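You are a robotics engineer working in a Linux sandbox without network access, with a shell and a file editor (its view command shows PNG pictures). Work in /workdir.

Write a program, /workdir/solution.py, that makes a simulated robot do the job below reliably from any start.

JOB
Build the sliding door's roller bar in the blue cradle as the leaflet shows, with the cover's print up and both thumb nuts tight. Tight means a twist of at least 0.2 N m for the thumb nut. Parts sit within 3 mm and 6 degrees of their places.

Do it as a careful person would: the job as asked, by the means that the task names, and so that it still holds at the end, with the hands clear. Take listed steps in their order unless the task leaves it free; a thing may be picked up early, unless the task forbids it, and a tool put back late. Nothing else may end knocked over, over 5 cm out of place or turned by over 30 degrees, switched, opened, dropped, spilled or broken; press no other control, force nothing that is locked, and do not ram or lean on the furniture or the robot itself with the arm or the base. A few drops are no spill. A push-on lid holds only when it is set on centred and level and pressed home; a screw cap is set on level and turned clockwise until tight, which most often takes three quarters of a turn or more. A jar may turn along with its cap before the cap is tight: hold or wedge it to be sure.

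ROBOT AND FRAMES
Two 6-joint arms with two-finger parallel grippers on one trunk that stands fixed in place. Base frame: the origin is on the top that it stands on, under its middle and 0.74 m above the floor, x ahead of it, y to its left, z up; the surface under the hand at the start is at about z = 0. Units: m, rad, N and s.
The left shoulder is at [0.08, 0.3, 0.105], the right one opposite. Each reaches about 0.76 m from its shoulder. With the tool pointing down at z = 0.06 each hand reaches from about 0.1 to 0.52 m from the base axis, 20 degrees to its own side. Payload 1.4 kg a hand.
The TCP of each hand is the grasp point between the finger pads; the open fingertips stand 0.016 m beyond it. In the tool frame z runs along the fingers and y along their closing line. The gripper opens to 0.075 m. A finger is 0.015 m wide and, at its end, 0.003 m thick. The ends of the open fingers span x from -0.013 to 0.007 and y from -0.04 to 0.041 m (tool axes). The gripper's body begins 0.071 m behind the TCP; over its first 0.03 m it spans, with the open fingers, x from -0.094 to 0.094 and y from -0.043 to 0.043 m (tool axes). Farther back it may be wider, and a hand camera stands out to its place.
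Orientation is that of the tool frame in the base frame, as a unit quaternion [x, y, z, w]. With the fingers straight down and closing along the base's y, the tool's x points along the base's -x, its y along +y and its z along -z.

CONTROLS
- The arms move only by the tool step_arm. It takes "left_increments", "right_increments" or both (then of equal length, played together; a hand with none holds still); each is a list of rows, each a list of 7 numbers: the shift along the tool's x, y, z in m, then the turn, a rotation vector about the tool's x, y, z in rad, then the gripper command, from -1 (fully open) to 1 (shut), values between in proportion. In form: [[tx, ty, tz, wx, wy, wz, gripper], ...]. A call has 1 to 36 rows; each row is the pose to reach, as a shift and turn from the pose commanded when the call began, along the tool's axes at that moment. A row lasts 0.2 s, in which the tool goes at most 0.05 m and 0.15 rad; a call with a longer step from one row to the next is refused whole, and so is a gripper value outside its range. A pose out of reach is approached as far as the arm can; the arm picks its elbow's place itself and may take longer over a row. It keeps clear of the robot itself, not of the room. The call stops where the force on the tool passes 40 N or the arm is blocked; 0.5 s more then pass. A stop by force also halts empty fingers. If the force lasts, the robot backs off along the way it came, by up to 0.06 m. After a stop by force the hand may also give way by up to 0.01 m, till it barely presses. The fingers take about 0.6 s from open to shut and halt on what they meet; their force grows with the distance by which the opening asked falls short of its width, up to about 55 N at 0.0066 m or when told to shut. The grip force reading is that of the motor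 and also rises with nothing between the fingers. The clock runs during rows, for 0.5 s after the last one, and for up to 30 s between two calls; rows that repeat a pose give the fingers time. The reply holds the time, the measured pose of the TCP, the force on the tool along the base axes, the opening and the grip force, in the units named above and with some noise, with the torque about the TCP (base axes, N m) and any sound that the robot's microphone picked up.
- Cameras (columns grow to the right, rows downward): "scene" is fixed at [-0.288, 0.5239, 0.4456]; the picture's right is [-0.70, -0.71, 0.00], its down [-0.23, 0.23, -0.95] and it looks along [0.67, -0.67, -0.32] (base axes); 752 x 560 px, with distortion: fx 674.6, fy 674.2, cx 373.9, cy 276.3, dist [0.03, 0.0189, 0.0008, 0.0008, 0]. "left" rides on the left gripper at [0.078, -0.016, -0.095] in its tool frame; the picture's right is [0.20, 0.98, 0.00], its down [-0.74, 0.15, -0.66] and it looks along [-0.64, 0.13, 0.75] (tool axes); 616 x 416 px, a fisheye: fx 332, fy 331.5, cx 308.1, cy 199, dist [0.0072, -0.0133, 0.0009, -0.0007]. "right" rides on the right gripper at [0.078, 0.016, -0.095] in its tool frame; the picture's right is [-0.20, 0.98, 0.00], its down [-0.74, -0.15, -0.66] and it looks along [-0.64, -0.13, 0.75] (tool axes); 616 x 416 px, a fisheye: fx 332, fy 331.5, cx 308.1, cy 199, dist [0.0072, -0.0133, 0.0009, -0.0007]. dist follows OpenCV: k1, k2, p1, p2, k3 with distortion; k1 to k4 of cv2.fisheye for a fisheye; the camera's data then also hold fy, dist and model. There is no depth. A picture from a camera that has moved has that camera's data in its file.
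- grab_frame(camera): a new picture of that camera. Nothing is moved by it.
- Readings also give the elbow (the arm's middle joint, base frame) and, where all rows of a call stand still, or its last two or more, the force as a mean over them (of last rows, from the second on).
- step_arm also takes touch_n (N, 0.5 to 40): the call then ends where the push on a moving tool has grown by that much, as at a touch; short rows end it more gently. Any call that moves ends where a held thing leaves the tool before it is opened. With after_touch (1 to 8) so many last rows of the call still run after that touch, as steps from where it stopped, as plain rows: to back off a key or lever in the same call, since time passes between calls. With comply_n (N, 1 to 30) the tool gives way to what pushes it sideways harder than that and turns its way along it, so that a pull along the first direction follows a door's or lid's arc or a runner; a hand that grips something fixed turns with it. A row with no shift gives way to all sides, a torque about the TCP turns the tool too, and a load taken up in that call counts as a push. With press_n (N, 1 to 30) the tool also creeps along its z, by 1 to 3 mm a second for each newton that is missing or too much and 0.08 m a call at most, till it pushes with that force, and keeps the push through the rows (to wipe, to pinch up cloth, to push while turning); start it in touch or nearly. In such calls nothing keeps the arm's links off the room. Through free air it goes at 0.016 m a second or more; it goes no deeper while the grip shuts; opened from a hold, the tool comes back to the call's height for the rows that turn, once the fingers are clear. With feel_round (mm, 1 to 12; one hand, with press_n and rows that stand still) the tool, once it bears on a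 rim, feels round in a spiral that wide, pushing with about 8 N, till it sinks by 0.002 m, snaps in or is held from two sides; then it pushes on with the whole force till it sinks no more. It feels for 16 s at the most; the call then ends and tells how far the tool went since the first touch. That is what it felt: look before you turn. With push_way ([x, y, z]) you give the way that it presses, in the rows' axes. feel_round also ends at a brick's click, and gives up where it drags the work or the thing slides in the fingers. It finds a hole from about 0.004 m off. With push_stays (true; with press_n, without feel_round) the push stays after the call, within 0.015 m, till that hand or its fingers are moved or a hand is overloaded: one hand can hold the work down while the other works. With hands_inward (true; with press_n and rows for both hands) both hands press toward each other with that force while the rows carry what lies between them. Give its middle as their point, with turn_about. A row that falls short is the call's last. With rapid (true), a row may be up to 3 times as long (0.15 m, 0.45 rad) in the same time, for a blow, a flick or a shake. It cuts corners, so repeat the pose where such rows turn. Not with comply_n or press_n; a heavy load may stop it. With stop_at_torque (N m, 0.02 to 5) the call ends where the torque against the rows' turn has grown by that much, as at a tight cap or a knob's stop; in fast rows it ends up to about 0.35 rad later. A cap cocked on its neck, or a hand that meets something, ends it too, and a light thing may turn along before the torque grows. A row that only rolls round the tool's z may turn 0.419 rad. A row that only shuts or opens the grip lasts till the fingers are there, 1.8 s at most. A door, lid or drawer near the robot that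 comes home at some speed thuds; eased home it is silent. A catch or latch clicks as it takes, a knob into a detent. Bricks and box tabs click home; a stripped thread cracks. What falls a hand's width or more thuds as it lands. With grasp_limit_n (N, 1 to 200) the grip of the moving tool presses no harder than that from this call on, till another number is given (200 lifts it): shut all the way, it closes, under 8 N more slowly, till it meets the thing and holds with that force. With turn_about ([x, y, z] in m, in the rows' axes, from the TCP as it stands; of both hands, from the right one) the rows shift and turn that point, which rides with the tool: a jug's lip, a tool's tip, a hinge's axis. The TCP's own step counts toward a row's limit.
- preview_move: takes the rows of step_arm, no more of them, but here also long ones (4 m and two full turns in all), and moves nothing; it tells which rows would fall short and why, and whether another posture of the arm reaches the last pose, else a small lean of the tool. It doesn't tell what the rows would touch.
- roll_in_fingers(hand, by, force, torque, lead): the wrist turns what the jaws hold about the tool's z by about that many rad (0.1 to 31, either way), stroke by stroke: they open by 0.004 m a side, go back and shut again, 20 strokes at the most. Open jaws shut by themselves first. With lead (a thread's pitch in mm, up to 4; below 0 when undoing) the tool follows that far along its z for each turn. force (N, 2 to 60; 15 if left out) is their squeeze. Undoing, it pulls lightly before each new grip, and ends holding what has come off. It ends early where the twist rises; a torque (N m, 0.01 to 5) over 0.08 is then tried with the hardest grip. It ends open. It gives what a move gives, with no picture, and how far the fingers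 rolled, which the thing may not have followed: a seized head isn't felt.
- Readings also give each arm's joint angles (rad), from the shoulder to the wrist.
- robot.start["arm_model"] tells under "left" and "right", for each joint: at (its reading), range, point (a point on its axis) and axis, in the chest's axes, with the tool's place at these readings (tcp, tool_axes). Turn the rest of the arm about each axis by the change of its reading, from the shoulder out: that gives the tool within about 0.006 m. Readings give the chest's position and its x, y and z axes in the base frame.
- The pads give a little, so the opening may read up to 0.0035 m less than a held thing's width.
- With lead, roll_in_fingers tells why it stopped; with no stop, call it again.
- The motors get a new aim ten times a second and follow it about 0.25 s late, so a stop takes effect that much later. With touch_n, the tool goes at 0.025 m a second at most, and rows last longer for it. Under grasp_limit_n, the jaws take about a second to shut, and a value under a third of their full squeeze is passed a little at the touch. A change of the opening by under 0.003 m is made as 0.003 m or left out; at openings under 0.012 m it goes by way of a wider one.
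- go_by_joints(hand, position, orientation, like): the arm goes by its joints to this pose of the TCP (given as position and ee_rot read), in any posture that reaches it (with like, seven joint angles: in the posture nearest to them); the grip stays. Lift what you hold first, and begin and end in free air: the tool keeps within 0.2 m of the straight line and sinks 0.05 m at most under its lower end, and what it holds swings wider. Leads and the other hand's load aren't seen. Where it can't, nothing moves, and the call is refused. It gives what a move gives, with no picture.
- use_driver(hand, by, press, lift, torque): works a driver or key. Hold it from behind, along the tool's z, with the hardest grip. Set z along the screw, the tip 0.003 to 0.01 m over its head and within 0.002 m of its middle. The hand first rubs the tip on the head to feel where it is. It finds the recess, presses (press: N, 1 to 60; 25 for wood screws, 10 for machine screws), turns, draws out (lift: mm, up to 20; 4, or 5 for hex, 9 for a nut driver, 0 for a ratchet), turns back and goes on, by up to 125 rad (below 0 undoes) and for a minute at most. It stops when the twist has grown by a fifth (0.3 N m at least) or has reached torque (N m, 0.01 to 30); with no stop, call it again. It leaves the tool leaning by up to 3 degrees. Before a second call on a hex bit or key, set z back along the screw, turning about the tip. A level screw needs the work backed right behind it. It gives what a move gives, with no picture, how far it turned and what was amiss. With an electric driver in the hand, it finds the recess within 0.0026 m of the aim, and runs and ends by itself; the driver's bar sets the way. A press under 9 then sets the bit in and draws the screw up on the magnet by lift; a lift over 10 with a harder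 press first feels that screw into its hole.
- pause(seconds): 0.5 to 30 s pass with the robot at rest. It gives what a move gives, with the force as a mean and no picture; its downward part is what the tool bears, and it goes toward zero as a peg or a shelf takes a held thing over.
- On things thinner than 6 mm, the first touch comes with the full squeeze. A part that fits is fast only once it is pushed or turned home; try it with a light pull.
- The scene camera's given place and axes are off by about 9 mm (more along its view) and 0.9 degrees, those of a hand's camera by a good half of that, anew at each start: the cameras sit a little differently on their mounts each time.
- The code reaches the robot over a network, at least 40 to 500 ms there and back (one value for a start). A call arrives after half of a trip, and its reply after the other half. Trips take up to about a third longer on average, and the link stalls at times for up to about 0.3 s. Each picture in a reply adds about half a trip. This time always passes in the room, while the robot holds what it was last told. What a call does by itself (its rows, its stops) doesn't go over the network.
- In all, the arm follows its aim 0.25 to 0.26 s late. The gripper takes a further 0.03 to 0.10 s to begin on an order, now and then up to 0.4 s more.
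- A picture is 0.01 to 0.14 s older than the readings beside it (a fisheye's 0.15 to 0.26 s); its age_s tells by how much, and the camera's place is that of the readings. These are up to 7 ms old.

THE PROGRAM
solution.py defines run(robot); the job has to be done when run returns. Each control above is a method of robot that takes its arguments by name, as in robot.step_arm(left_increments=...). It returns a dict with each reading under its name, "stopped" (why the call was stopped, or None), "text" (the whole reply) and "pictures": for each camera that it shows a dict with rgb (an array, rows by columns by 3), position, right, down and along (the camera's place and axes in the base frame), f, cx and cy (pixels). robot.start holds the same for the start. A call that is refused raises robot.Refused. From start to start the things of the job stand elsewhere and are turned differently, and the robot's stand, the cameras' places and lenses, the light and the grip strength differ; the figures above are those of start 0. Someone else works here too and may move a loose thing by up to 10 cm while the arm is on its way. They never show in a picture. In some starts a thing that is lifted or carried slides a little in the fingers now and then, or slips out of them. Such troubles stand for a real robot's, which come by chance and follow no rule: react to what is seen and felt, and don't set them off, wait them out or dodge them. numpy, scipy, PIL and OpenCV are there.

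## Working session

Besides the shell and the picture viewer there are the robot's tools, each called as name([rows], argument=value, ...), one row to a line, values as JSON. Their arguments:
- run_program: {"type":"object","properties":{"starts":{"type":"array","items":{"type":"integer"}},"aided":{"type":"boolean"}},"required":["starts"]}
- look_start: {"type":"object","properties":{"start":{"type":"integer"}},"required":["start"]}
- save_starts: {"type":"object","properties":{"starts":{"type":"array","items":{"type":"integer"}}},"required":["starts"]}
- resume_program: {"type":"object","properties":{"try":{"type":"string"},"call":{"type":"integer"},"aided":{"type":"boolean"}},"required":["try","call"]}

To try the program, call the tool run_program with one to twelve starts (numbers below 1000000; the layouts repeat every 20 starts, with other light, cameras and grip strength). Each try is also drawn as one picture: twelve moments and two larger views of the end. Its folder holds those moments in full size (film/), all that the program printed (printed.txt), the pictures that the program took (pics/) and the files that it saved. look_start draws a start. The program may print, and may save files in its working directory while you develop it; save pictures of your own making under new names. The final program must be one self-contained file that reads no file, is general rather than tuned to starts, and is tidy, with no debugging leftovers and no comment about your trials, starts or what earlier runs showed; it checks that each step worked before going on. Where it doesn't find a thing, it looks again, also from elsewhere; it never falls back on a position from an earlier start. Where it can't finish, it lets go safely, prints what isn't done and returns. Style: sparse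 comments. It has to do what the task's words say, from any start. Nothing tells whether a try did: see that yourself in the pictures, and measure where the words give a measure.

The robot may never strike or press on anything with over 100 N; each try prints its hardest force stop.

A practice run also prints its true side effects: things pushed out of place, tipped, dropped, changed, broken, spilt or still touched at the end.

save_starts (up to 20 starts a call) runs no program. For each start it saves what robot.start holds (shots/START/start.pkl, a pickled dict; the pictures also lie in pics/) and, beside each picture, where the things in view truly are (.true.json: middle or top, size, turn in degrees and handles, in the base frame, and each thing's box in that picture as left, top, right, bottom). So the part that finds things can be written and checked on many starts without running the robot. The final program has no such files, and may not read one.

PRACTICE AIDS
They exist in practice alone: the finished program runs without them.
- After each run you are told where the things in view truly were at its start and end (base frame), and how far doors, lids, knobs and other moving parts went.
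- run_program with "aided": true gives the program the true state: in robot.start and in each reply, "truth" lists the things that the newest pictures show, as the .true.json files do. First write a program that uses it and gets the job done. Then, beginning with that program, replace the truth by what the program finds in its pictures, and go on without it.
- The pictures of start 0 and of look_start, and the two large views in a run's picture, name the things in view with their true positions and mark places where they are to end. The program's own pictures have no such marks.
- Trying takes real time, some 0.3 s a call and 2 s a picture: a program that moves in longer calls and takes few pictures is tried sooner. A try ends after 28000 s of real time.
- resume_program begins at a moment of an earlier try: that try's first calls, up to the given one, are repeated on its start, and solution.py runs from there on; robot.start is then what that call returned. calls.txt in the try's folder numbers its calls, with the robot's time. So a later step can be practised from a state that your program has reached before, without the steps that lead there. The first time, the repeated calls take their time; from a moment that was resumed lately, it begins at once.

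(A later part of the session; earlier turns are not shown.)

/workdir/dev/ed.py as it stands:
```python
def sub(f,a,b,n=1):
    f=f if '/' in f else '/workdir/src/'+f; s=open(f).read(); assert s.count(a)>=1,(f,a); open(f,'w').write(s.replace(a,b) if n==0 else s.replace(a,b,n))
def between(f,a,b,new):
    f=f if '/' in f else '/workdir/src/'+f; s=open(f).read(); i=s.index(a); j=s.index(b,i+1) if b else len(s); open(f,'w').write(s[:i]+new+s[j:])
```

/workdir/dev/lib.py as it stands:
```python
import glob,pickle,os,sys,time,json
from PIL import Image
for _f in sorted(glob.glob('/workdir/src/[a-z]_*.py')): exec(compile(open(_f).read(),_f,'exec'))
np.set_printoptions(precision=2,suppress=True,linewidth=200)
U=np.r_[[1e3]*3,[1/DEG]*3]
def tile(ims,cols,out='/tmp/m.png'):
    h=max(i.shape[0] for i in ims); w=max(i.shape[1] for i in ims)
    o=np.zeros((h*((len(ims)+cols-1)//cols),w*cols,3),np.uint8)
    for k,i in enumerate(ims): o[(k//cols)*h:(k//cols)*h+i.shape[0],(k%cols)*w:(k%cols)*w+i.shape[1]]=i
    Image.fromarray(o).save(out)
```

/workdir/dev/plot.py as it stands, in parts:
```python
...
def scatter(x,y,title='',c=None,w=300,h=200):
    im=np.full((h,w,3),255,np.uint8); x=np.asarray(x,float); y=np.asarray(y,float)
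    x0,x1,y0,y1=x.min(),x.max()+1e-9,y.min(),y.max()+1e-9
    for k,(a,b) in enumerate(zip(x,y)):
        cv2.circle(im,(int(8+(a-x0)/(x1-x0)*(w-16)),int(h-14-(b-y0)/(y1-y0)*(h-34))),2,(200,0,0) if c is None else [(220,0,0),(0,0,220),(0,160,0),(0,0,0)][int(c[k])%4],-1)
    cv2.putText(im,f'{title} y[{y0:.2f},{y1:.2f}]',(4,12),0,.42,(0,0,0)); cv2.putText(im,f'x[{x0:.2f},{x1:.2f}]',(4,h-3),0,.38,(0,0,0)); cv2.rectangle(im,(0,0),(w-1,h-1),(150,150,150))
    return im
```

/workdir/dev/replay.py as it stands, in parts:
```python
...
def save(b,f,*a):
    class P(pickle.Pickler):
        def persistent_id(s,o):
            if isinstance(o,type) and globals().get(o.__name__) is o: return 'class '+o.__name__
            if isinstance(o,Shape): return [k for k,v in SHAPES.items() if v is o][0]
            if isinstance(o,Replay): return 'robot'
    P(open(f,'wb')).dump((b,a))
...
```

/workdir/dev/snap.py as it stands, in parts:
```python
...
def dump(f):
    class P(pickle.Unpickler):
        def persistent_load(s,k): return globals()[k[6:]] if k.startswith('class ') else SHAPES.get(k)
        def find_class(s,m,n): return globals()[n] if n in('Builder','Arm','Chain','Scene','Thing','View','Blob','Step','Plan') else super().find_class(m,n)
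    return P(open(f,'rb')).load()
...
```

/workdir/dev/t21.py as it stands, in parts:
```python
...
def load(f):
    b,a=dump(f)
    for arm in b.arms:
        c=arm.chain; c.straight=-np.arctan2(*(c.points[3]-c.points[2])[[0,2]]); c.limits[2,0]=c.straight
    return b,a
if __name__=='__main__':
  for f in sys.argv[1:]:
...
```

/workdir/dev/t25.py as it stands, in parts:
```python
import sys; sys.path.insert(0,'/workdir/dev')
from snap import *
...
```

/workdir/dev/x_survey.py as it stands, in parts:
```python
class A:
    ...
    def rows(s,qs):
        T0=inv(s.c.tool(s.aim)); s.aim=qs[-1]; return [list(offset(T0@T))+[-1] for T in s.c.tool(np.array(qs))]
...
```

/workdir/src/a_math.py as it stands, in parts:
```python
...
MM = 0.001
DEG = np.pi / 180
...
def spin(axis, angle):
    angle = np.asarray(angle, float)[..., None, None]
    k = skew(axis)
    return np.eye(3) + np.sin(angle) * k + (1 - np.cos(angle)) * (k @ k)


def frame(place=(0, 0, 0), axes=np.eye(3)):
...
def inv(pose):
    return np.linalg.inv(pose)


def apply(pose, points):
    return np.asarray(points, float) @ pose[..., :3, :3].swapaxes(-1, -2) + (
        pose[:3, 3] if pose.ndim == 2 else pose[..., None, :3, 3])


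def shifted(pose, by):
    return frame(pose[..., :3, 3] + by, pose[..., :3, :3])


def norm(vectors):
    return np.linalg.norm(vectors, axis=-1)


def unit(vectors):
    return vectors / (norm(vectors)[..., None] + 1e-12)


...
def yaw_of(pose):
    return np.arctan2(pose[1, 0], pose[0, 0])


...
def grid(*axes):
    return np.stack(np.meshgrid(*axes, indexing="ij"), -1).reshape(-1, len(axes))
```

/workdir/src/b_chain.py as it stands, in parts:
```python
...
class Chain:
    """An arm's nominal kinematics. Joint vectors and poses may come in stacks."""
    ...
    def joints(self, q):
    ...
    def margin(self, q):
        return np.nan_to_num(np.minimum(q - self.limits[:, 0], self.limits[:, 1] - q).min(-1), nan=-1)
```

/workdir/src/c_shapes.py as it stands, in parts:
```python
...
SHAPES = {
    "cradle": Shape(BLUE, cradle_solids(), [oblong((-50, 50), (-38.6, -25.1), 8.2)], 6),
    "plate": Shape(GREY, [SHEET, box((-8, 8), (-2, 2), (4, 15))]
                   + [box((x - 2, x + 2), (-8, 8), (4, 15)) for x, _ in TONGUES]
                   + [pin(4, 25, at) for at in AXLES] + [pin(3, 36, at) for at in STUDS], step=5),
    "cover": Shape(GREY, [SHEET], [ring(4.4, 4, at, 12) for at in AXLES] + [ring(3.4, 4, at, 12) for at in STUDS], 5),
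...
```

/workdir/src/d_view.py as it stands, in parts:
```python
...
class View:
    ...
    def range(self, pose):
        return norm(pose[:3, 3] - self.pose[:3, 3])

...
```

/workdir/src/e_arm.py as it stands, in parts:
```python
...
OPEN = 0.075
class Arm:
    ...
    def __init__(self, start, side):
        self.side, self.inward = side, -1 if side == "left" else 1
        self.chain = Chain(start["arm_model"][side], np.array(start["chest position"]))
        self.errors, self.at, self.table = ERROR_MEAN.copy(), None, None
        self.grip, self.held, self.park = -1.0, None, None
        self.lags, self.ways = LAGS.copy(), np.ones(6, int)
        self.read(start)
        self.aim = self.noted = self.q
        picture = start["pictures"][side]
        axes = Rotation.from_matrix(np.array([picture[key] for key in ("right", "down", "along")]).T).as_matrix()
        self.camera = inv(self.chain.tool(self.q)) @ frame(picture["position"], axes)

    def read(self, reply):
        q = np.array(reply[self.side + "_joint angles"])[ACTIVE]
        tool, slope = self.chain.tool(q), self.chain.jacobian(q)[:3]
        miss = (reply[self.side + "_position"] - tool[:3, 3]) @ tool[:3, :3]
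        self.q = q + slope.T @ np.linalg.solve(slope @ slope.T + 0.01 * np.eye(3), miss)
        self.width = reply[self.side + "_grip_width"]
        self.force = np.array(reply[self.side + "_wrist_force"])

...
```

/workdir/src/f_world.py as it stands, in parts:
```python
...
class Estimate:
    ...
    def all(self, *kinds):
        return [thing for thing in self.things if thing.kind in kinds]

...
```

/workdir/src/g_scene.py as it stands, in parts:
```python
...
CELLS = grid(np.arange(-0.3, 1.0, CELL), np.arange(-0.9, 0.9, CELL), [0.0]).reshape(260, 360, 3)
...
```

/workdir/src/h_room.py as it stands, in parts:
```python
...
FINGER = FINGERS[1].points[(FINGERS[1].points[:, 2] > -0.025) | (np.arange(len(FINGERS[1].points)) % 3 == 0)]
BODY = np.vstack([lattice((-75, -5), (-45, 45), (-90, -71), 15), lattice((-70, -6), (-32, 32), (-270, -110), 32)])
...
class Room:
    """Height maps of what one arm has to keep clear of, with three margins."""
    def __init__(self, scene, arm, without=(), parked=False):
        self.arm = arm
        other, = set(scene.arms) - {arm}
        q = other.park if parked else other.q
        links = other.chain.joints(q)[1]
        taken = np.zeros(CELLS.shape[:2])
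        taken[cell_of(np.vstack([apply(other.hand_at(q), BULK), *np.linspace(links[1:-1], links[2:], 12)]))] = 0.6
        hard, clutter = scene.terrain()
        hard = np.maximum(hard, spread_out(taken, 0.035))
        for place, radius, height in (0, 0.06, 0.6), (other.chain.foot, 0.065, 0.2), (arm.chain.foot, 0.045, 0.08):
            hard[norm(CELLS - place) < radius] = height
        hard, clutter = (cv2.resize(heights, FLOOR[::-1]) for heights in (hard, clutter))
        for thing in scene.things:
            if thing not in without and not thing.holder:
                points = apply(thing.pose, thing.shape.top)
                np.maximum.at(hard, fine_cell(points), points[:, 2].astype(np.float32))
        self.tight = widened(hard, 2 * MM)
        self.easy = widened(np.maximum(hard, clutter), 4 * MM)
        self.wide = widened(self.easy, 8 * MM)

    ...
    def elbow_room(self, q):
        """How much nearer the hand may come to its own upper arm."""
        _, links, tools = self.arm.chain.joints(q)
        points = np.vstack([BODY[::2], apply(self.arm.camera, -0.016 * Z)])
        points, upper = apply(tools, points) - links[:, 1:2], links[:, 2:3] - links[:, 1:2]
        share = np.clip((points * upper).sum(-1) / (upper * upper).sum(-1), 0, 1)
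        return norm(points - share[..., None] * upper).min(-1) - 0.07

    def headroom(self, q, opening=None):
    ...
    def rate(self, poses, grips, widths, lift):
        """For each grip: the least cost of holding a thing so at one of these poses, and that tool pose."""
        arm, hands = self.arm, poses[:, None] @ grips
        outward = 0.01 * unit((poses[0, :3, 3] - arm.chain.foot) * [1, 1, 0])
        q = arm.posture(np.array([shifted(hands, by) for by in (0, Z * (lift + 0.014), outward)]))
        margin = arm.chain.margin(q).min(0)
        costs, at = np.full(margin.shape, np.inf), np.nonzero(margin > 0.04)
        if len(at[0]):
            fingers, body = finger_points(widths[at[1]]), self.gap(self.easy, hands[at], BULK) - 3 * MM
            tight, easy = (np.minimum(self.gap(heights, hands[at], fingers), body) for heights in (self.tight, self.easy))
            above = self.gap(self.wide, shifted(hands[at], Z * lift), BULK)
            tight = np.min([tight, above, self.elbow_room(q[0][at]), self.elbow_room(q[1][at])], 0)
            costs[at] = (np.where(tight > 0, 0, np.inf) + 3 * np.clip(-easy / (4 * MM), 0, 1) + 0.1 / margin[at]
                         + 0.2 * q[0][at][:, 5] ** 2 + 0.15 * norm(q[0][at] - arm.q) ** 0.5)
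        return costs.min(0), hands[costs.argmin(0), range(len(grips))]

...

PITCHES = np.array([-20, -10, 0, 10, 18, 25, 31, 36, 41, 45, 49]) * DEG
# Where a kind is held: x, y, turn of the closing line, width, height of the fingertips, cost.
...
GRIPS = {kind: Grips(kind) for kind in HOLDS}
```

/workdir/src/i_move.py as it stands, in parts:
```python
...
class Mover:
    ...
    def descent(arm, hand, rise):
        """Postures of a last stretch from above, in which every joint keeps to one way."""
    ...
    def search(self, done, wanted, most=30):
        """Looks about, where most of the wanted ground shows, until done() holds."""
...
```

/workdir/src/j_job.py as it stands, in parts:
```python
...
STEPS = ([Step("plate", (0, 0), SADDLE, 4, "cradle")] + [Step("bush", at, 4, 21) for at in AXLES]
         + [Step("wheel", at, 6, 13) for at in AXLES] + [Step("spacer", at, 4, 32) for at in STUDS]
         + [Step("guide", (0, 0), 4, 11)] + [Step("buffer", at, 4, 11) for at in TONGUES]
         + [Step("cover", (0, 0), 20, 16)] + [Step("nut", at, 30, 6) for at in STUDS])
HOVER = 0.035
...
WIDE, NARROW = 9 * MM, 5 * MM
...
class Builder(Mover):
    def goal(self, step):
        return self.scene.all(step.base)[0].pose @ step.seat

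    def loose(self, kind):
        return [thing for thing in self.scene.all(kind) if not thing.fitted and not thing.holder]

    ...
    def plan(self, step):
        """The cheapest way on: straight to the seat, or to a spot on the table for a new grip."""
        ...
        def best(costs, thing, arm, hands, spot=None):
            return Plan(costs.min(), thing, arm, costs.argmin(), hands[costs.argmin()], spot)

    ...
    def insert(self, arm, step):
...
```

```bash
cd /workdir && cat > dev/t26.py <<'E'
import sys; sys.path.insert(0,'/workdir/dev')
from lib import *
import re
out,st=pickle.load(open('runs/021_start10/prev.pkl','rb'))
C={s:Chain(st['arm_model'][s],np.array(st['chest position'])) for s in('left','right')}
D=[]; why=collections.Counter()
for side,tag,q,r in out:
    m=re.search(r'fall short: row ([\d, ]+)',r); rows=[int(x)-1 for x in re.findall(r'\d+',m.group(1))] if m else []
    w=re.search(r'\(row \d+: ([^;]*)',r); why[w.group(1) if w else r[:40]]+=1
    D.append((side,tag,q,rows[0] if rows else None))
if __name__=='__main__':
  print(why)
  import matplotlib; matplotlib.use('Agg'); import matplotlib.pyplot as P
  f,ax=P.subplots(2,3,figsize=(15,9))
  for side,tag,q,k in D:
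    if not k: continue
    c=C[side]; _,L,T=c.joints(q[k]); s=1 if side=='left' else -1
    cam=apply(T,np.array([88,-18*s,-107])*MM)-c.foot; cam=spin(Z,-q[k][0]*c.axes[0,2])@cam
    up=L[2]-L[1]; 
    def dist(p):
        p=p-L[1]; sh=np.clip(p@up/(up@up),0,1); return norm(p-sh[...,None]*up).min()
    dc=dist(apply(T,np.array([88,-18*s,-107])*MM)); db=dist(apply(T,BODY))
    col='r' if s>0 else 'b'
    ax[0,0].scatter(dc*1e3,db*1e3,c=col,s=8); ax[0,1].scatter(tag[1]/DEG*s,dc*1e3,c=col,s=8); ax[0,2].scatter(cam[0]*1e3,cam[2]*1e3,c=col,s=8)
    ax[1,0].scatter(tag[0]/DEG*s,norm((T[:3,3]-c.foot)[:2])*1e3,c=col,s=8); ax[1,1].scatter(tag[2]/DEG,norm((T[:3,3]-c.foot)[:2])*1e3,c=tag[4],vmin=0,vmax=.07,s=8); ax[1,2].scatter(tag[1]/DEG*s,db*1e3,c=col,s=8)
  for a,t in zip(ax.flat,('dc vs db','yaw vs dc','cam r,z','heading vs r','pitch vs r','yaw vs db')): a.set_title(t); a.grid()
  P.tight_layout(); P.savefig('/tmp/m.png',dpi=70)
E
rm -f /tmp/m.png; python3 dev/t26.py
```

```text
Counter({"the arm would meet the robot's body": 439, 'every row is in reach': 1})Traceback (most recent call last):
  File "/workdir/dev/t26.py", line 13, in <module>
    import matplotlib; matplotlib.use('Agg'); import matplotlib.pyplot as P
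    ^^^^^^^^^^^^^^^^^
ModuleNotFoundError: No module named 'matplotlib'
```

```bash
cd /workdir && cat dev/plot.py | head -30
```

```text
import numpy as np,cv2
def scatter(x,y,title='',c=None,w=300,h=200):
    im=np.full((h,w,3),255,np.uint8); x=np.asarray(x,float); y=np.asarray(y,float)
    x0,x1,y0,y1=x.min(),x.max()+1e-9,y.min(),y.max()+1e-9
    for k,(a,b) in enumerate(zip(x,y)):
        cv2.circle(im,(int(8+(a-x0)/(x1-x0)*(w-16)),int(h-14-(b-y0)/(y1-y0)*(h-34))),2,(200,0,0) if c is None else [(220,0,0),(0,0,220),(0,160,0),(0,0,0)][int(c[k])%4],-1)
    cv2.putText(im,f'{title} y[{y0:.2f},{y1:.2f}]',(4,12),0,.42,(0,0,0)); cv2.putText(im,f'x[{x0:.2f},{x1:.2f}]',(4,h-3),0,.38,(0,0,0)); cv2.rectangle(im,(0,0),(w-1,h-1),(150,150,150))
    return im
```

```bash
cd /workdir && python3 - <<'E'
s=open('dev/t26.py').read(); s=s[:s.index("  import matplotlib")]+'''  from plot import scatter
  R=[]
  for side,tag,q,k in D:
    if not k: continue
    c=C[side]; _,L,T=c.joints(q[k]); s=1 if side=='left' else -1
    cam=apply(T,np.array([88,-18*s,-107])*MM)-c.foot; cam=spin(Z,-q[k][0]*c.axes[0,2])@cam
    up=L[2]-L[1]
    def dist(p):
        p=p-L[1]; sh=np.clip(p@up/(up@up),0,1); return norm(p-sh[...,None]*up).min()
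    R.append((dist(apply(T,np.array([88,-18*s,-107])*MM))*1e3,dist(apply(T,BODY))*1e3,tag[1]/DEG*s,cam[0]*1e3,cam[2]*1e3,tag[0]/DEG*s,norm((T[:3,3]-c.foot)[:2])*1e3,tag[2]/DEG,{.018:0,.04:1,.07:2}[tag[4]],s>0))
  dc,db,yaw,cr,cz,h,r,p,z,s=np.array(R).T
  S=lambda x,y,t,c:scatter(x,y,t,c,380,300)
  tile([S(dc,db,'dc/db',z),S(yaw,dc,'yaw/dc',z),S(cr,cz,'cam r/z',z),S(h,r,'heading/r',z),S(p,r,'pitch/r',z),S(yaw,r,'yaw/r',z)],3)
'''
open('dev/t26.py','w').write(s)
E
rm -f /tmp/m.png; python3 dev/t26.py
```

```text
Counter({"the arm would meet the robot's body": 439, 'every row is in reach': 1})
```

View /tmp/m.png

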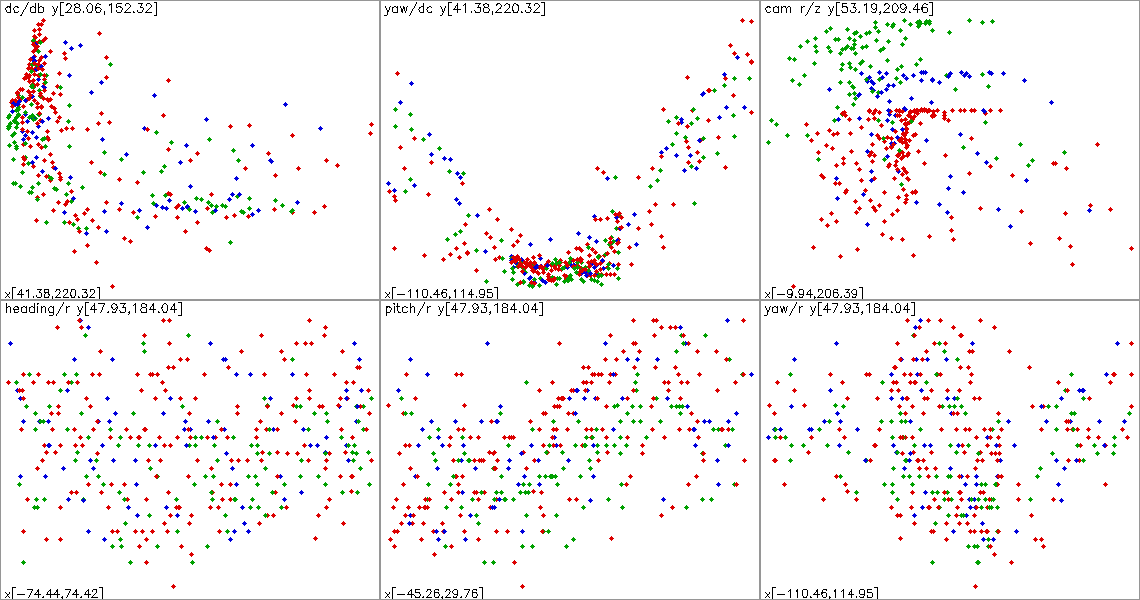

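```bash
cd /workdir && cat > dev/t27.py <<'E'
from t26 import *
from scipy.optimize import least_squares
B=[]
for side,tag,q,k in D:
    if not k: continue
    c=C[side]; qq=(q[k]+q[k-1])/2; _,L,T=c.joints(qq); s=1 if side=='left' else -1
    F=inv(frame(c.foot,spin(Z,qq[0]*c.axes[0,2])))
    B.append((F@T,apply(F,L[1:3]),s,F@frame(c.foot),tag[5],qq))
T=np.array([b[0] for b in B]); L=np.array([b[1] for b in B]); S=np.array([b[2] for b in B]); G=np.array([b[4] for b in B]); Q=np.array([b[5] for b in B])
def seg(p,a,b):
    p=p-a[...,None,:]; u=(b-a)[...,None,:]; sh=np.clip((p*u).sum(-1)/(u*u).sum(-1),0,1); return norm(p-sh[...,None]*u)
def model(x,parts=False):
    cam=np.c_[np.full(len(S),x[0]),x[1]*S,np.full(len(S),x[2])]
    sp=x[10:].reshape(-1,4)
    P=np.concatenate([cam[:,None],np.tile(np.r_[sp[:,:3],sp[:,:3]*[1,-1,1]],(len(S),1,1))],1)*MM; R=np.r_[x[3],sp[:,3],sp[:,3]]*MM
    P=np.einsum('nij,nkj->nki',T[:,:3,:3],P)+T[:,None,:3,3]
    d=np.stack([seg(P,L[:,0],L[:,1])-x[4]*MM, seg(P,np.zeros(3),Z*x[5]*MM)-x[6]*MM, seg(P,L[:,0]+(x[9]*Y)*MM,L[:,0]-(x[9]*Y)*MM+1e-6)-x[7]*MM],1)-R
    d=d.reshape(len(S),-1)
    return (d.min(1),d.argmin(1),P.shape[1]) if parts else d.min(1)/MM
if __name__=='__main__':
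  rnd=np.random.default_rng(0); best=None
  x0=np.r_[88,-18,-107,20,28,60,45,42,0,15, -40,20,-80,35, -43,0,-150,35, -43,0,-230,35, -10,25,-30,12]
  for t in range(25):
    x=x0+rnd.normal(0,8,len(x0))*(t>0)
    r=least_squares(lambda x:np.r_[model(x),(x-x0)*0.05],x,loss='soft_l1',f_scale=2)
    if best is None or r.cost<best.cost: best=r
  x=best.x; print(x[:10].round(1)); print(x[10:].reshape(-1,4).round(1)); e,w,n=model(x,True); print('res',np.percentile(e/MM,[0,1,5,25,50,75,95,99,100]).round(1)); print(collections.Counter((['upper','base','shoulder'][k//n],k%n) for k in w.tolist()))
  np.save('/tmp/x.npy',x)
E
cd /workdir && time python3 dev/t27.py
```

```text
Still running in the background as job /tmp/bash_jobs.1000/130c631557a3 (pid 7362).
```

```bash
cd /workdir && kill -- -$(cat /tmp/bash_jobs.1000/130c631557a3/pid); sed -i 's/for t in range(25)/for t in range(8)/; s/f_scale=2)/f_scale=2,max_nfev=40)/' dev/t27.py; export OMP_NUM_THREADS=1 OPENBLAS_NUM_THREADS=1; time timeout 400 python3 dev/t27.py
```

```text
[  81.1  -18.9 -120.5   28.5   34.9   58.3   33.5   37.6    1.7   -0.4]
[[ -14.3   47.4  -71.8   31.9]
 [ -56.     7.4 -139.    35.1]
 [ -39.4   -3.7 -216.8   53.1]
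 [  18.2   60.8  -34.8   10. ]]
res [-15.6 -13.4  -9.   -4.1  -0.2   4.3  27.7  38.9  45.6]
Counter({('upper', 0): 215, ('shoulder', 0): 48, ('shoulder', 1): 44, ('shoulder', 5): 43, ('shoulder', 4): 24, ('shoulder', 8): 22, ('base', 4): 2, ('upper', 5): 1, ('upper', 4): 1, ('shoulder', 2): 1, ('shoulder', 7): 1, ('base', 8): 1})
real	0m9.533s
user	0m9.381s
sys	0m0.076s
```

```bash
cd /workdir && cat > dev/t28.py <<'E'
from t27 import *
from plot import scatter
x=np.load('/tmp/x.npy'); e,w,n=model(x,True); e=e/MM
h=np.array([np.arctan2(b[3][0,1],b[3][0,0]) for b in B])*S/DEG
c=(w//n)
Sx=lambda x,t:scatter(x,e,t,c,380,250)
tile([Sx(h,'heading'),Sx(Q[:,1],'q1'),Sx(Q[:,2],'q2'),Sx(Q[:,3],'q3'),Sx(Q[:,4],'q4'),Sx(Q[:,5]*S,'q5*s'),Sx(T[:,2,3],'z'),Sx(G+S*.1,'grip'),Sx(norm(T[:,:2,3]),'r')],3)
E
rm -f /tmp/m.png; OMP_NUM_THREADS=1 python3 dev/t28.py
```

```text
(no output)
```

View /tmp/m.png

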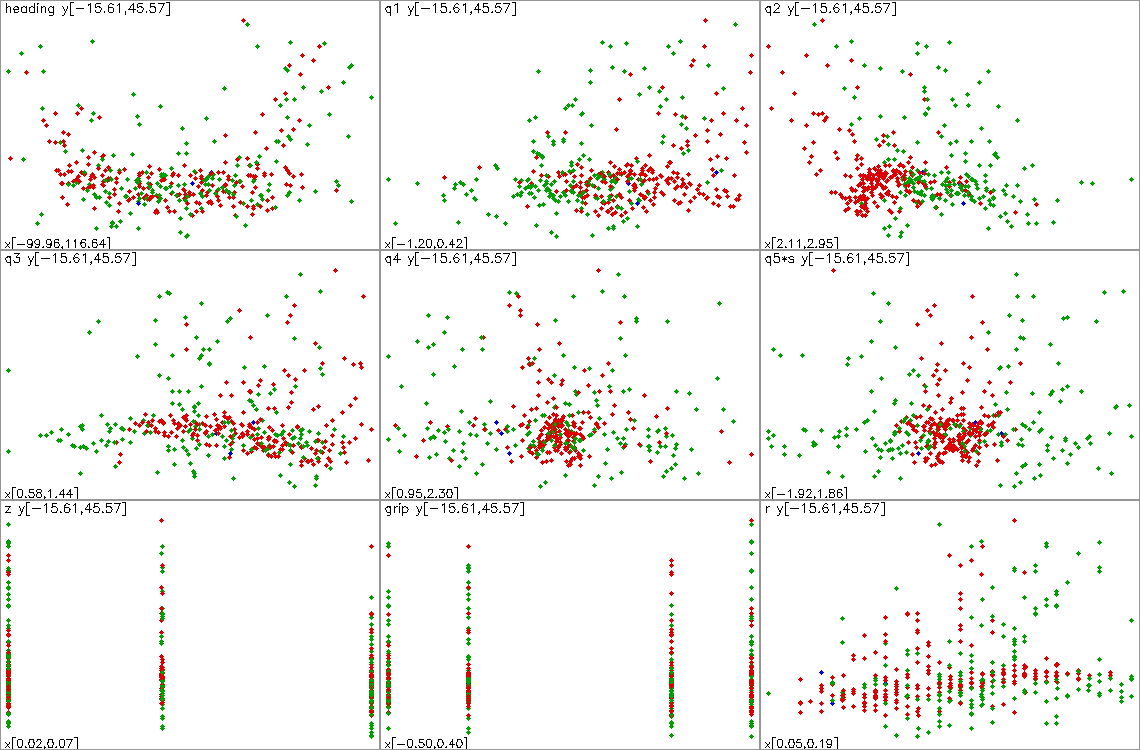

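```bash
cd /workdir && ls runs/020_start52/film | head -20; python3 - <<'E'
from PIL import Image; import glob
f=sorted(glob.glob('/workdir/runs/020_start52/film/*')); im=Image.open(f[-1]); print(f[-1],im.size); im.save('/tmp/m.png')
E
```

```text
00_0s.png
01_20s.png
02_52s.png
03_84s.png
04_104s.png
05_126s.png
06_157s.png
07_187s.png
08_224s.png
09_265s.png
10_336s.png
11_391s.png
/workdir/runs/020_start52/film/11_391s.png (640, 400)
```

View /workdir/runs/020_start52/film.png

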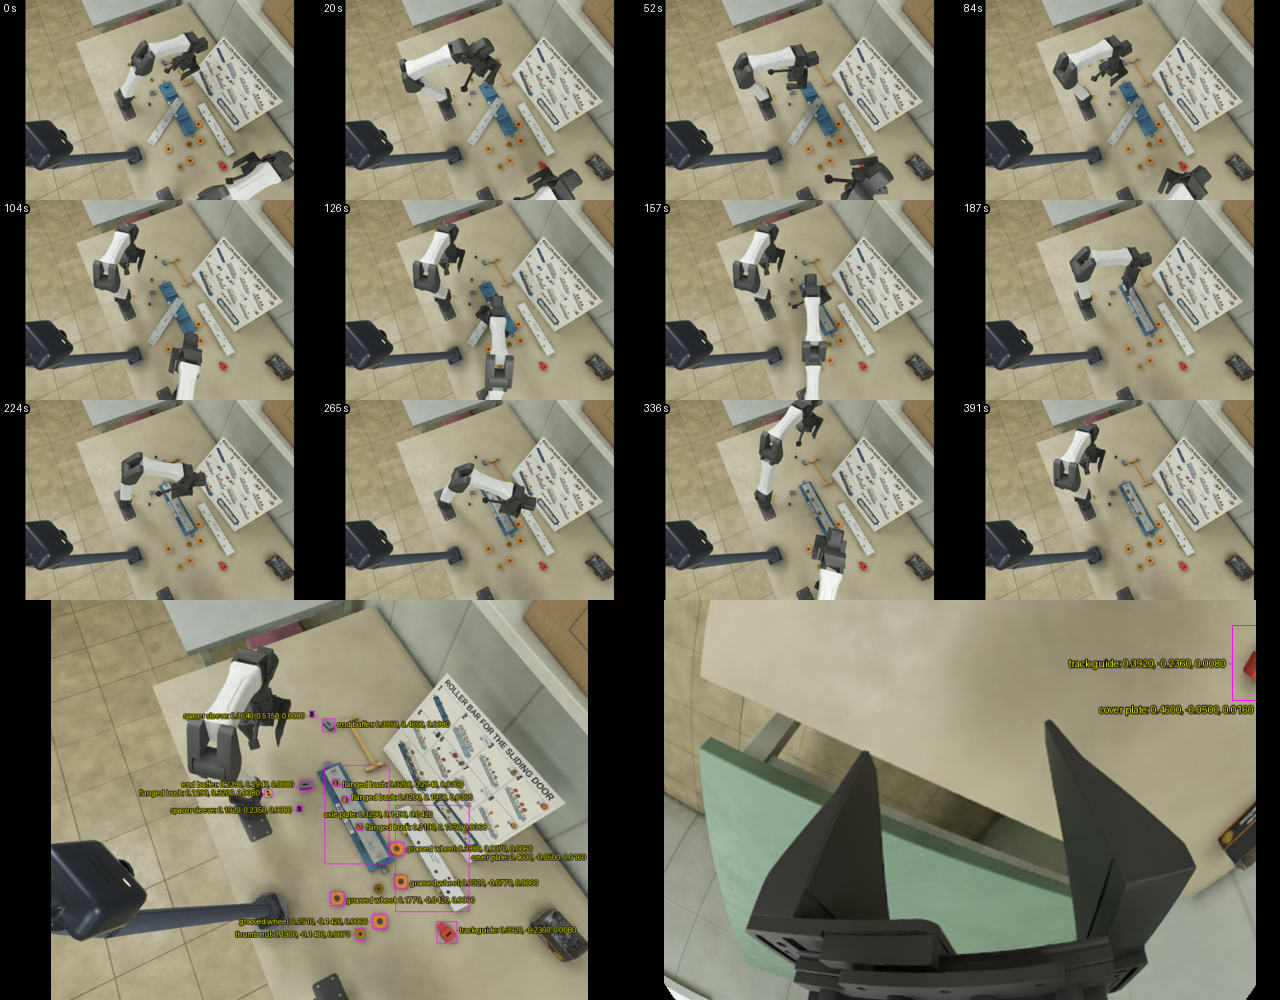

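```bash
cd /workdir && python3 - <<'E'
s=open('dev/t27.py').read()
i=s.index('def model'); s=s[:i]+'''FB=np.array([b[3] for b in B])
def bx(P,half,cz,r):
    d=abs(P-np.array([0,0,cz]))-half; return norm(np.maximum(d,0))+np.minimum(d.max(-1),0)-r
def model(x,parts=False):
    cam=np.c_[np.full(len(S),x[0]),x[1]*S,np.full(len(S),x[2])]
    sp=x[15:].reshape(-1,4)
    P=np.concatenate([cam[:,None],np.tile(np.r_[sp[:,:3],sp[:,:3]*[1,-1,1]],(len(S),1,1))],1)*MM; R=np.r_[x[3],sp[:,3],sp[:,3]]*MM
    F=FINGER[np.isin(FINGER[:,2].round(2),(0.02,0.0,-0.02,-0.04))][::6]; F=F[None]+Y*((1-G)/4*OPEN)[:,None,None]; F=np.concatenate([F,F*[1,-1,1]],1)
    P=np.concatenate([P,F],1); R=np.r_[R,np.full(F.shape[1],x[14]*MM)]
    P=np.einsum('nij,nkj->nki',T[:,:3,:3],P)+T[:,None,:3,3]
    W=np.einsum('nji,nkj->nki',FB[:,:3,:3],P)
    up=unit(L[:,1]-L[:,0]); nr=np.cross(Y,up)
    d=np.stack([seg(P,L[:,0]+x[13]*MM*nr,L[:,1])-x[4]*MM, bx(W,x[[5,6,7]]*MM,0,0), bx(P-X*x[12]*MM,x[[8,9,10]]*MM,x[11]*MM,0.02)],1)-R
    d=d.reshape(len(S),-1)
    return (d.min(1),d.argmin(1),P.shape[1]) if parts else d.min(1)/MM
if __name__=='__main__':
  rnd=np.random.default_rng(0); best=None
  x0=np.r_[88,-18,-107,20, 30, 40,100,65, 20,20,20,100,10, 0,5, -40,20,-80,35, -43,0,-150,35, 40,-10,-90,10]
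  for t in range(30):
    x=(x0 if t<10 else best.x)+rnd.normal(0,8,len(x0))*(t>0)
    r=least_squares(lambda x:np.r_[model(x),(x-x0)*0.05],x,loss='soft_l1',f_scale=2,max_nfev=25)
    if best is None or r.cost<best.cost: best=r
  x=best.x; print(x[:15].round(1)); print(x[15:].reshape(-1,4).round(1)); e,w,n=model(x,True); print('res',np.percentile(e/MM,[0,1,5,25,50,75,95,99,100]).round(1)); print(collections.Counter((['upper','base','shoulder'][k//n],min(k%n,7)) for k in w.tolist()))
  np.save('/tmp/x.npy',x)
'''
open('dev/t27.py','w').write(s)
E
export OMP_NUM_THREADS=1 OPENBLAS_NUM_THREADS=1; time timeout 500 python3 dev/t27.py
```

```text
[ 31.4  17.8 -89.4  -5.1  34.2  37.3  81.   62.4 100.2  95.6 -12.3 108.7  97.4   4.4  -6.9]
[[ -35.4   37.8  -80.8   -4.5]
 [ -76.9   80.9 -159.4   -3.3]
 [  14.5   12.1  -71.9   -5.1]]
res [-2.9 -2.5 -2.1 -0.7 -0.   0.9  2.   2.8  3.1]
Counter({('shoulder', 0): 156, ('shoulder', 7): 111, ('shoulder', 4): 46, ('shoulder', 3): 31, ('shoulder', 6): 27, ('shoulder', 1): 24, ('shoulder', 5): 3, ('base', 7): 2, ('shoulder', 2): 2, ('upper', 0): 1})
real	4m11.144s
user	4m10.976s
sys	0m0.064s
```

```bash
cd /workdir && cat > dev/t27.py <<'E'
from t26 import *
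from scipy.optimize import least_squares
B=[]
for side,tag,q,k in D:
    if not k: continue
    c=C[side]; s=1 if side=='left' else -1
    for lab,qq in ((0,(q[k]+q[k-1])/2),(1,q[max(k-4,0)])):
        _,L,T=c.joints(qq); F=inv(frame(c.foot,spin(Z,qq[0]*c.axes[0,2])))
        B.append((F@T,apply(F,L[1:3]),s,F@frame(c.foot),tag[5],qq,lab))
T,L,S,FB,G,Q,LAB=map(np.array,zip(*B))
def seg(p,a,b):
    p=p-a[...,None,:]; u=(b-a)[...,None,:]; sh=np.clip((p*u).sum(-1)/(u*u).sum(-1),0,1); return norm(p-sh[...,None]*u)
def bx(P,half): d=abs(P)-half; return norm(np.maximum(d,0))+np.minimum(d.max(-1),0)
F=np.array([(6.3,2.9,16),(6.8,7,-9),(7.3,18,-39),(-46,18,-39),(6.3,25,-55)])*MM; F=F[None]+Y*((1-G)/4*OPEN)[:,None,None]; F=np.concatenate([F,F*[1,-1,1]],1)
def model(x,parts=False):
    cam=np.c_[np.full(len(S),x[0]),x[1]*S,np.full(len(S),x[2])]
    sp=x[13:].reshape(-1,4)
    P=np.concatenate([cam[:,None],np.tile(np.r_[sp[:,:3],sp[:,:3]*[1,-1,1]],(len(S),1,1))],1)*MM; R=np.r_[x[3],sp[:,3],sp[:,3]]*MM
    P=np.concatenate([P,F],1); R=np.r_[R,np.full(F.shape[1],x[12]*MM)]
    P=P@T[:,:3,:3].swapaxes(1,2)+T[:,None,:3,3]; W=P@FB[:,:3,:3]
    d=np.stack([seg(P,L[:,0],L[:,1])-x[4]*MM, bx(W,x[[5,6,7]]*MM), seg(P,(X*x[8]+Z*x[9]+Y*x[10])*MM,(X*x[8]+Z*x[9]-Y*x[10])*MM)-x[11]*MM],1)-R
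    d=d.reshape(len(S),-1)
    return (d.min(1),d.argmin(1),P.shape[1]) if parts else d.min(1)/MM
def res(x): e=model(x); return np.where(LAB,np.minimum(e-3,0),e)
if __name__=='__main__':
  rnd=np.random.default_rng(0); best=None
  x0=np.r_[88,-18,-107,20, 30, 40,100,65, 20,105,20,40, 5, -40,20,-80,35, -43,5,-150,35, 40,10,-90,10.]
  lo,hi=x0-30,x0+30; pos=[3,4,10,11,12,16,20,24]; lo[pos]=np.maximum(lo[pos],0.1)
  for t in range(14):
    x=np.clip((x0 if t<5 else best.x)+rnd.normal(0,7,len(x0))*(t>0),lo+.01,hi-.01)
    r=least_squares(lambda x:np.r_[res(x),(x-x0)*0.05],x,loss='soft_l1',f_scale=2,max_nfev=25,bounds=(lo,hi))
    if best is None or r.cost<best.cost: best=r
  x=best.x; print(x[:13].round(1)); print(x[13:].reshape(-1,4).round(1)); e,w,n=model(x,True); print('res',np.percentile(e[LAB==0]/MM,[0,1,5,25,50,75,95,99,100]).round(1)); print(collections.Counter((['upper','base','shoulder'][k//n],min(k%n,7)) for k in w[LAB==0].tolist()))
  np.save('/tmp/x.npy',x)
E
export OMP_NUM_THREADS=1 OPENBLAS_NUM_THREADS=1; time timeout 500 python3 dev/t27.py
```

```text
[  87.   -19.2 -129.    15.4   44.7   36.3  100.3   76.    39.4   98.3    3.8   30.8    0.2]
[[ -10.    44.5  -57.2   20.3]
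 [ -44.9   -1.1 -151.4   34. ]
 [  65.1   -4.9 -120.     0.4]]
res [-23.2 -13.4  -7.6  -2.5   0.2   2.7  10.2  15.3  33.4]
Counter({('upper', 0): 197, ('base', 7): 64, ('shoulder', 4): 40, ('shoulder', 1): 28, ('base', 1): 23, ('base', 4): 14, ('shoulder', 7): 9, ('upper', 6): 6, ('upper', 1): 5, ('upper', 3): 5, ('upper', 4): 5, ('shoulder', 0): 3, ('base', 0): 3, ('upper', 5): 1})
real	0m17.657s
user	0m17.429s
sys	0m0.126s
```

```bash
cd /workdir && cat > dev/t29.py <<'E'
from t27 import *
up=unit(L[:,1]-L[:,0]); UP=np.stack([np.cross(Y,up),np.tile(Y,(len(S),1)),up],-1)
def model(x,parts=False):
    cs=x[:12].reshape(3,4); cam=np.stack([np.c_[np.full(len(S),c[0]),c[1]*S,np.full(len(S),c[2])] for c in cs],1)
    sp=x[26:].reshape(-1,4)
    P=np.concatenate([cam,np.tile(np.r_[sp[:,:3],sp[:,:3]*[1,-1,1]],(len(S),1,1))],1)*MM; R=np.r_[cs[:,3],sp[:,3],sp[:,3]]*MM
    P=np.concatenate([P,F],1); R=np.r_[R,np.full(F.shape[1],x[12]*MM)]
    P=P@T[:,:3,:3].swapaxes(1,2)+T[:,None,:3,3]; W=P@FB[:,:3,:3]; A=(P-L[:,:1])@UP; y=x*MM
    d=np.stack([bx(A-(y[13],0,0.13),np.array([y[14],y[15],.13+y[16]])), bx(W,y[[17,18,19]]), bx(P-(y[20],0,y[21]),y[[22,23,24]])-y[25]],1)-R
    d=d.reshape(len(S),-1)
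    return (d.min(1),d.argmin(1),P.shape[1]) if parts else d.min(1)/MM
def res(x): e=model(x); return np.where(LAB,np.minimum(e-3,0),e)
if __name__=='__main__':
  rnd=np.random.default_rng(0); best=None
  x0=np.r_[88,-18,-107,20, 88,-18,-125,15, 50,-10,-100,10, 5, 0,32,35,30, 36,100,70, 10,100,35,35,30,5, -10,40,-65,15, -43,5,-150,35, -70,40,-70,15.]
  lo,hi=x0-30,x0+30; pos=[3,7,11,12,25,29,33,37]; lo[pos]=np.maximum(lo[pos],0.1)
  for t in range(30):
    x=np.clip((x0 if t<8 else best.x)+rnd.normal(0,6,len(x0))*(t>0),lo+.01,hi-.01)
    r=least_squares(lambda x:np.r_[res(x),(x-x0)*0.05],x,loss='soft_l1',f_scale=2,max_nfev=25,bounds=(lo,hi))
    if best is None or r.cost<best.cost: best=r
  x=best.x; print(x[:12].reshape(-1,4).round(1),x[12:26].round(1)); print(x[26:].reshape(-1,4).round(1)); e,w,n=model(x,True); print('res',np.percentile(e[LAB==0]/MM,[0,1,5,25,50,75,95,99,100]).round(1)); print(collections.Counter((['upper','base','shoulder'][k//n],min(k%n,9)) for k in w[LAB==0].tolist()))
  np.save('/tmp/x.npy',x)
E
export OMP_NUM_THREADS=1 OPENBLAS_NUM_THREADS=1; time timeout 500 python3 dev/t29.py
```

```text
[[  88.1  -22.4  -85.6    9.7]
 [  88.5  -18.1 -113.2   16.3]
 [  65.2  -12.1 -122.9   20.4]] [ 0.1  3.3 21.6 26.9 49.8 34.6 98.9 59.8  7.1 98.9 18.9  5.3 18.9 33.8]
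[[  -5.6   45.7  -39.    19.6]
 [ -43.7   -0.3 -147.8   28.1]
 [ -49.6   42.8  -60.2   23.3]]
res [-21.4 -11.1  -6.   -1.9   0.3   2.1   9.4  16.4  20.8]
Counter({('shoulder', 0): 67, ('upper', 0): 51, ('base', 9): 51, ('shoulder', 1): 44, ('base', 3): 24, ('shoulder', 6): 24, ('upper', 1): 24, ('shoulder', 2): 20, ('base', 6): 19, ('shoulder', 3): 17, ('upper', 3): 15, ('upper', 6): 12, ('upper', 5): 5, ('shoulder', 8): 4, ('upper', 9): 4, ('upper', 8): 3, ('base', 5): 3, ('shoulder', 9): 3, ('shoulder', 5): 3, ('base', 0): 3, ('base', 8): 3, ('upper', 2): 2, ('base', 1): 2})
real	1m13.083s
user	1m12.979s
sys	0m0.068s
```

```bash
cd /workdir && cat > dev/t30.py <<'E'
from t27 import *
k=LAB==0; T,L,S,FB,G,Q=[a[k] for a in(T,L,S,FB,G,Q)]; F=F[k]
def model(x):
    cam=np.stack([np.c_[np.full(len(S),88),-18*S,np.full(len(S),z)] for z in(-95,-120)],1)*MM
    P=np.concatenate([cam,np.tile(BODY[::2],(len(S),1,1)),F],1); R=np.r_[[x[0]]*2,[x[1]]*len(BODY[::2]),[x[2]]*F.shape[1]]*MM
    P=P@T[:,:3,:3].swapaxes(1,2)+T[:,None,:3,3]; W=P@FB[:,:3,:3]
    up=unit(L[:,1]-L[:,0])
    d=np.stack([seg(P,L[:,0]-x[3]*MM*Z,L[:,1])-R,bx(W,np.array([36,100,x[4]])*MM)-x[5]*MM],1).min(2)
    return d.min(1)/MM,d.argmin(1)
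r=least_squares(lambda x:model(x)[0],[60,50,40,10,65,3],loss='soft_l1',f_scale=2); print(r.x.round(1))
for x in r.x,[62,54,45,10,65,5]:
  e,w=model(x)
  for j in 0,1: print(j,(w==j).sum(),np.percentile(e[w==j],[0,1,5,25,50,75,95,99,100]).round(1))
from plot import scatter
e,w=model(r.x); z=T[:,2,3]; c=(z>.03)*1+(z>.06)
pitch=np.arcsin(T[:,2,0])/DEG; lean=np.arcsin(T[:,2,1])/DEG*S
Sx=lambda x,t:scatter(x[w==0],e[w==0],t,c[w==0],380,250)
tile([Sx(pitch,'-pitch'),Sx(Q[:,1],'q1'),Sx(lean,'lean'),Sx(Q[:,4],'q4'),Sx(Q[:,5]*S,'q5*s'),Sx(G+S*.1,'grip')],3)
E
export OMP_NUM_THREADS=1 OPENBLAS_NUM_THREADS=1; rm -f /tmp/m.png; time timeout 500 python3 dev/t30.py
```

```text
[ 51.1  64.2  54.9 -12.7  81.4   6.1]
0 279 [-33.4 -18.3 -12.9  -4.3  -0.    3.9   8.9  12.1  18.4]
1 124 [-28.8 -23.8 -17.4  -6.5  -0.1   5.9  12.   17.9  21.6]
0 309 [-27.2 -23.3 -21.1 -12.6  -5.6   1.9  20.   26.9  28.5]
1 94 [-27.7 -23.5 -16.   -3.6   4.9  10.7  18.2  24.5  28.9]
real	0m1.357s
user	0m1.177s
sys	0m0.081s
```

```bash
cd /workdir && cat > dev/t25.py <<'E'
import sys; sys.path.insert(0,'/workdir/dev')
from snap import *
np.set_printoptions(precision=3)
for n in (188,194):
    b,a=dump('runs/020_start40/dump_%d_arrive.pkl'%n); arm=a[0]; room=Room(b.scene,arm)
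    q=b.descent(arm,a[1],0.018)[0]; _,L,T=arm.chain.joints(q)
    print(q,'\n',L-arm.chain.foot,'\n',shifted(T,-arm.chain.foot),'cam',apply(T@arm.camera,-0.016*Z)-arm.chain.foot, apply(arm.camera,-0.016*Z))
E
python3 dev/t25.py
```

```text
[-0.999 -0.148  2.447  1.167  1.381  0.31 ] 
 [[ 0.     0.     0.064]
 [ 0.011 -0.017  0.105]
 [-0.01   0.016  0.366]
 [ 0.11  -0.171  0.248]
 [ 0.118 -0.183  0.165]
 [ 0.097 -0.139  0.145]] 
 [[-0.227  0.974 -0.011  0.086]
 [ 0.906  0.215  0.366 -0.051]
 [ 0.358  0.073 -0.931  0.039]
 [ 0.     0.     0.     1.   ]] cam [ 0.085 -0.006  0.171] [ 0.088  0.018 -0.107]
[-0.936 -0.347  2.515  1.13   1.431  0.386] 
 [[-0.     0.     0.064]
 [ 0.012 -0.016  0.105]
 [-0.041  0.056  0.353]
 [ 0.099 -0.134  0.265]
 [ 0.115 -0.156  0.186]
 [ 0.093 -0.117  0.158]] 
 [[-0.238  0.971  0.02   0.085]
 [ 0.951  0.229  0.206 -0.049]
 [ 0.196  0.068 -0.978  0.038]
 [ 0.     0.     0.     1.   ]] cam [0.079 0.018 0.161] [ 0.088  0.018 -0.107]
```

```bash
cd /workdir && python3 - <<'E'
import sys; sys.path.insert(0,'dev')
from ed import *
sub('h_room.py','''        for place, radius, height in (0, 0.06, 0.6), (other.chain.foot, 0.065, 0.2), (arm.chain.foot, 0.045, 0.08):
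            hard[norm(CELLS - place) < radius] = height
''','''        for foot in arm.chain.foot, other.chain.foot:
            hard[(abs(CELLS - foot)[..., :2] < (0.043, 0.107)).all(2)] = 0.085
        for place, radius, height in (0, 0.06, 0.6), (other.chain.foot, 0.06, 0.2):
            hard[norm(CELLS - place) < radius] = height
''')
sub('h_room.py','''            tight = np.min([tight, above, self.elbow_room(q[0][at]), self.elbow_room(q[1][at])], 0)
            costs[at] = (np.where(tight > 0, 0, np.inf) + 3 * np.clip(-easy / (4 * MM), 0, 1) + 0.1 / margin[at]
                         + 0.2 * q[0][at][:, 5] ** 2 + 0.15 * norm(q[0][at] - arm.q) ** 0.5)
''','''            own = np.minimum(self.elbow_room(q[0][at]), self.elbow_room(q[1][at]))
            costs[at] = (np.where(np.min([tight, above, own], 0) > 0, 0, np.inf) + 3 * np.clip(-easy / (4 * MM), 0, 1)
                         + 4 * np.clip(1 - own / 0.02, 0, 1) + 0.1 / margin[at] + 0.2 * q[0][at][:, 5] ** 2
                         + 0.15 * norm(q[0][at] - arm.q) ** 0.5)
''')
sub('h_room.py','''        return norm(points - share[..., None] * upper).min(-1) - 0.07
''','''        return (norm(points - share[..., None] * upper) - np.r_[[0.068] * len(BODY[::2]), 0.06]).min(-1)
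''')
sub('h_room.py','[-20, -10, 0,','[-44, -37, -29, -20, -10, 0,')
E
cat > dev/t22.py <<'E'
import sys; sys.path.insert(0,'/workdir/dev')
from snap import *
np.set_printoptions(linewidth=250)
for f in sys.argv[1:]:
  b,(k,)=dump(f); step=STEPS[k]; g=GRIPS[step.kind]; spins=SHAPES[step.kind].spins
  F=lambda a:' '.join('%4.1f'%x if x<99 else '   -' for x in a)
  print(f,step.kind,'goal',b.goal(step)[:3,3],yaw_of(b.goal(step))/DEG); print('%-36s'%'pitch',' '.join('%4d'%round(x) for x in g.pitches/DEG))
  for arm in b.arms:
    print('%-36s'%(arm.side+' seat'),F(Room(b.scene,arm,[],True).rate(b.goal(step)@spins,g.poses,g.widths+NARROW,step.entry+.016)[0]))
    for t in b.loose(step.kind):
        print('%-36s'%('%s take %s %d'%(arm.side,(t.pose[:3,3]*1e3).round(),yaw_of(t.pose)/DEG)),F(Room(b.scene,arm,[t],True).rate(t.pose@spins,g.poses,g.widths+WIDE,HOVER)[0]))
  p=b.plan(step); print('plan %.1f'%p.cost,p.arm.side,round(g.pitches[p.grip]/DEG),p.spot if p.spot is None else p.spot[:3,3],'yaw',yaw_of(p.hand)/DEG)
E
python3 dev/t22.py runs/020_start52/dump_123_fit.pkl runs/020_start40/dump_183_fit.pkl
```

```text
runs/020_start52/dump_123_fit.pkl bush goal [0.31 0.04 0.03] -89.84410919144808
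pitch                                 -44  -37  -29  -20  -10    0   10   18   25   31   36   41   45   49
left seat                             0.8  1.1  1.0  0.9  0.9  0.6  0.3  0.3  0.3  0.3  0.3  0.3  0.3  0.4
right seat                            3.9  1.1  1.1  1.2  1.3  1.5  0.6  0.4  0.4  0.3  0.3  0.3  0.3  0.3Traceback (most recent call last):
  File "/workdir/dev/t22.py", line 12, in <module>
    p=b.plan(step); print('plan %.1f'%p.cost,p.arm.side,round(g.pitches[p.grip]/DEG),p.spot if p.spot is None else p.spot[:3,3],'yaw',yaw_of(p.hand)/DEG)
  File "/workdir/src/j_job.py", line 83, in plan
    costs, thing, arm, hands = min(takes, key=lambda take: take[0].min())
                               ~~~^^^^^^^^^^^^^^^^^^^^^^^^^^^^^^^^^^^^^^^
ValueError: min() iterable argument is empty
```

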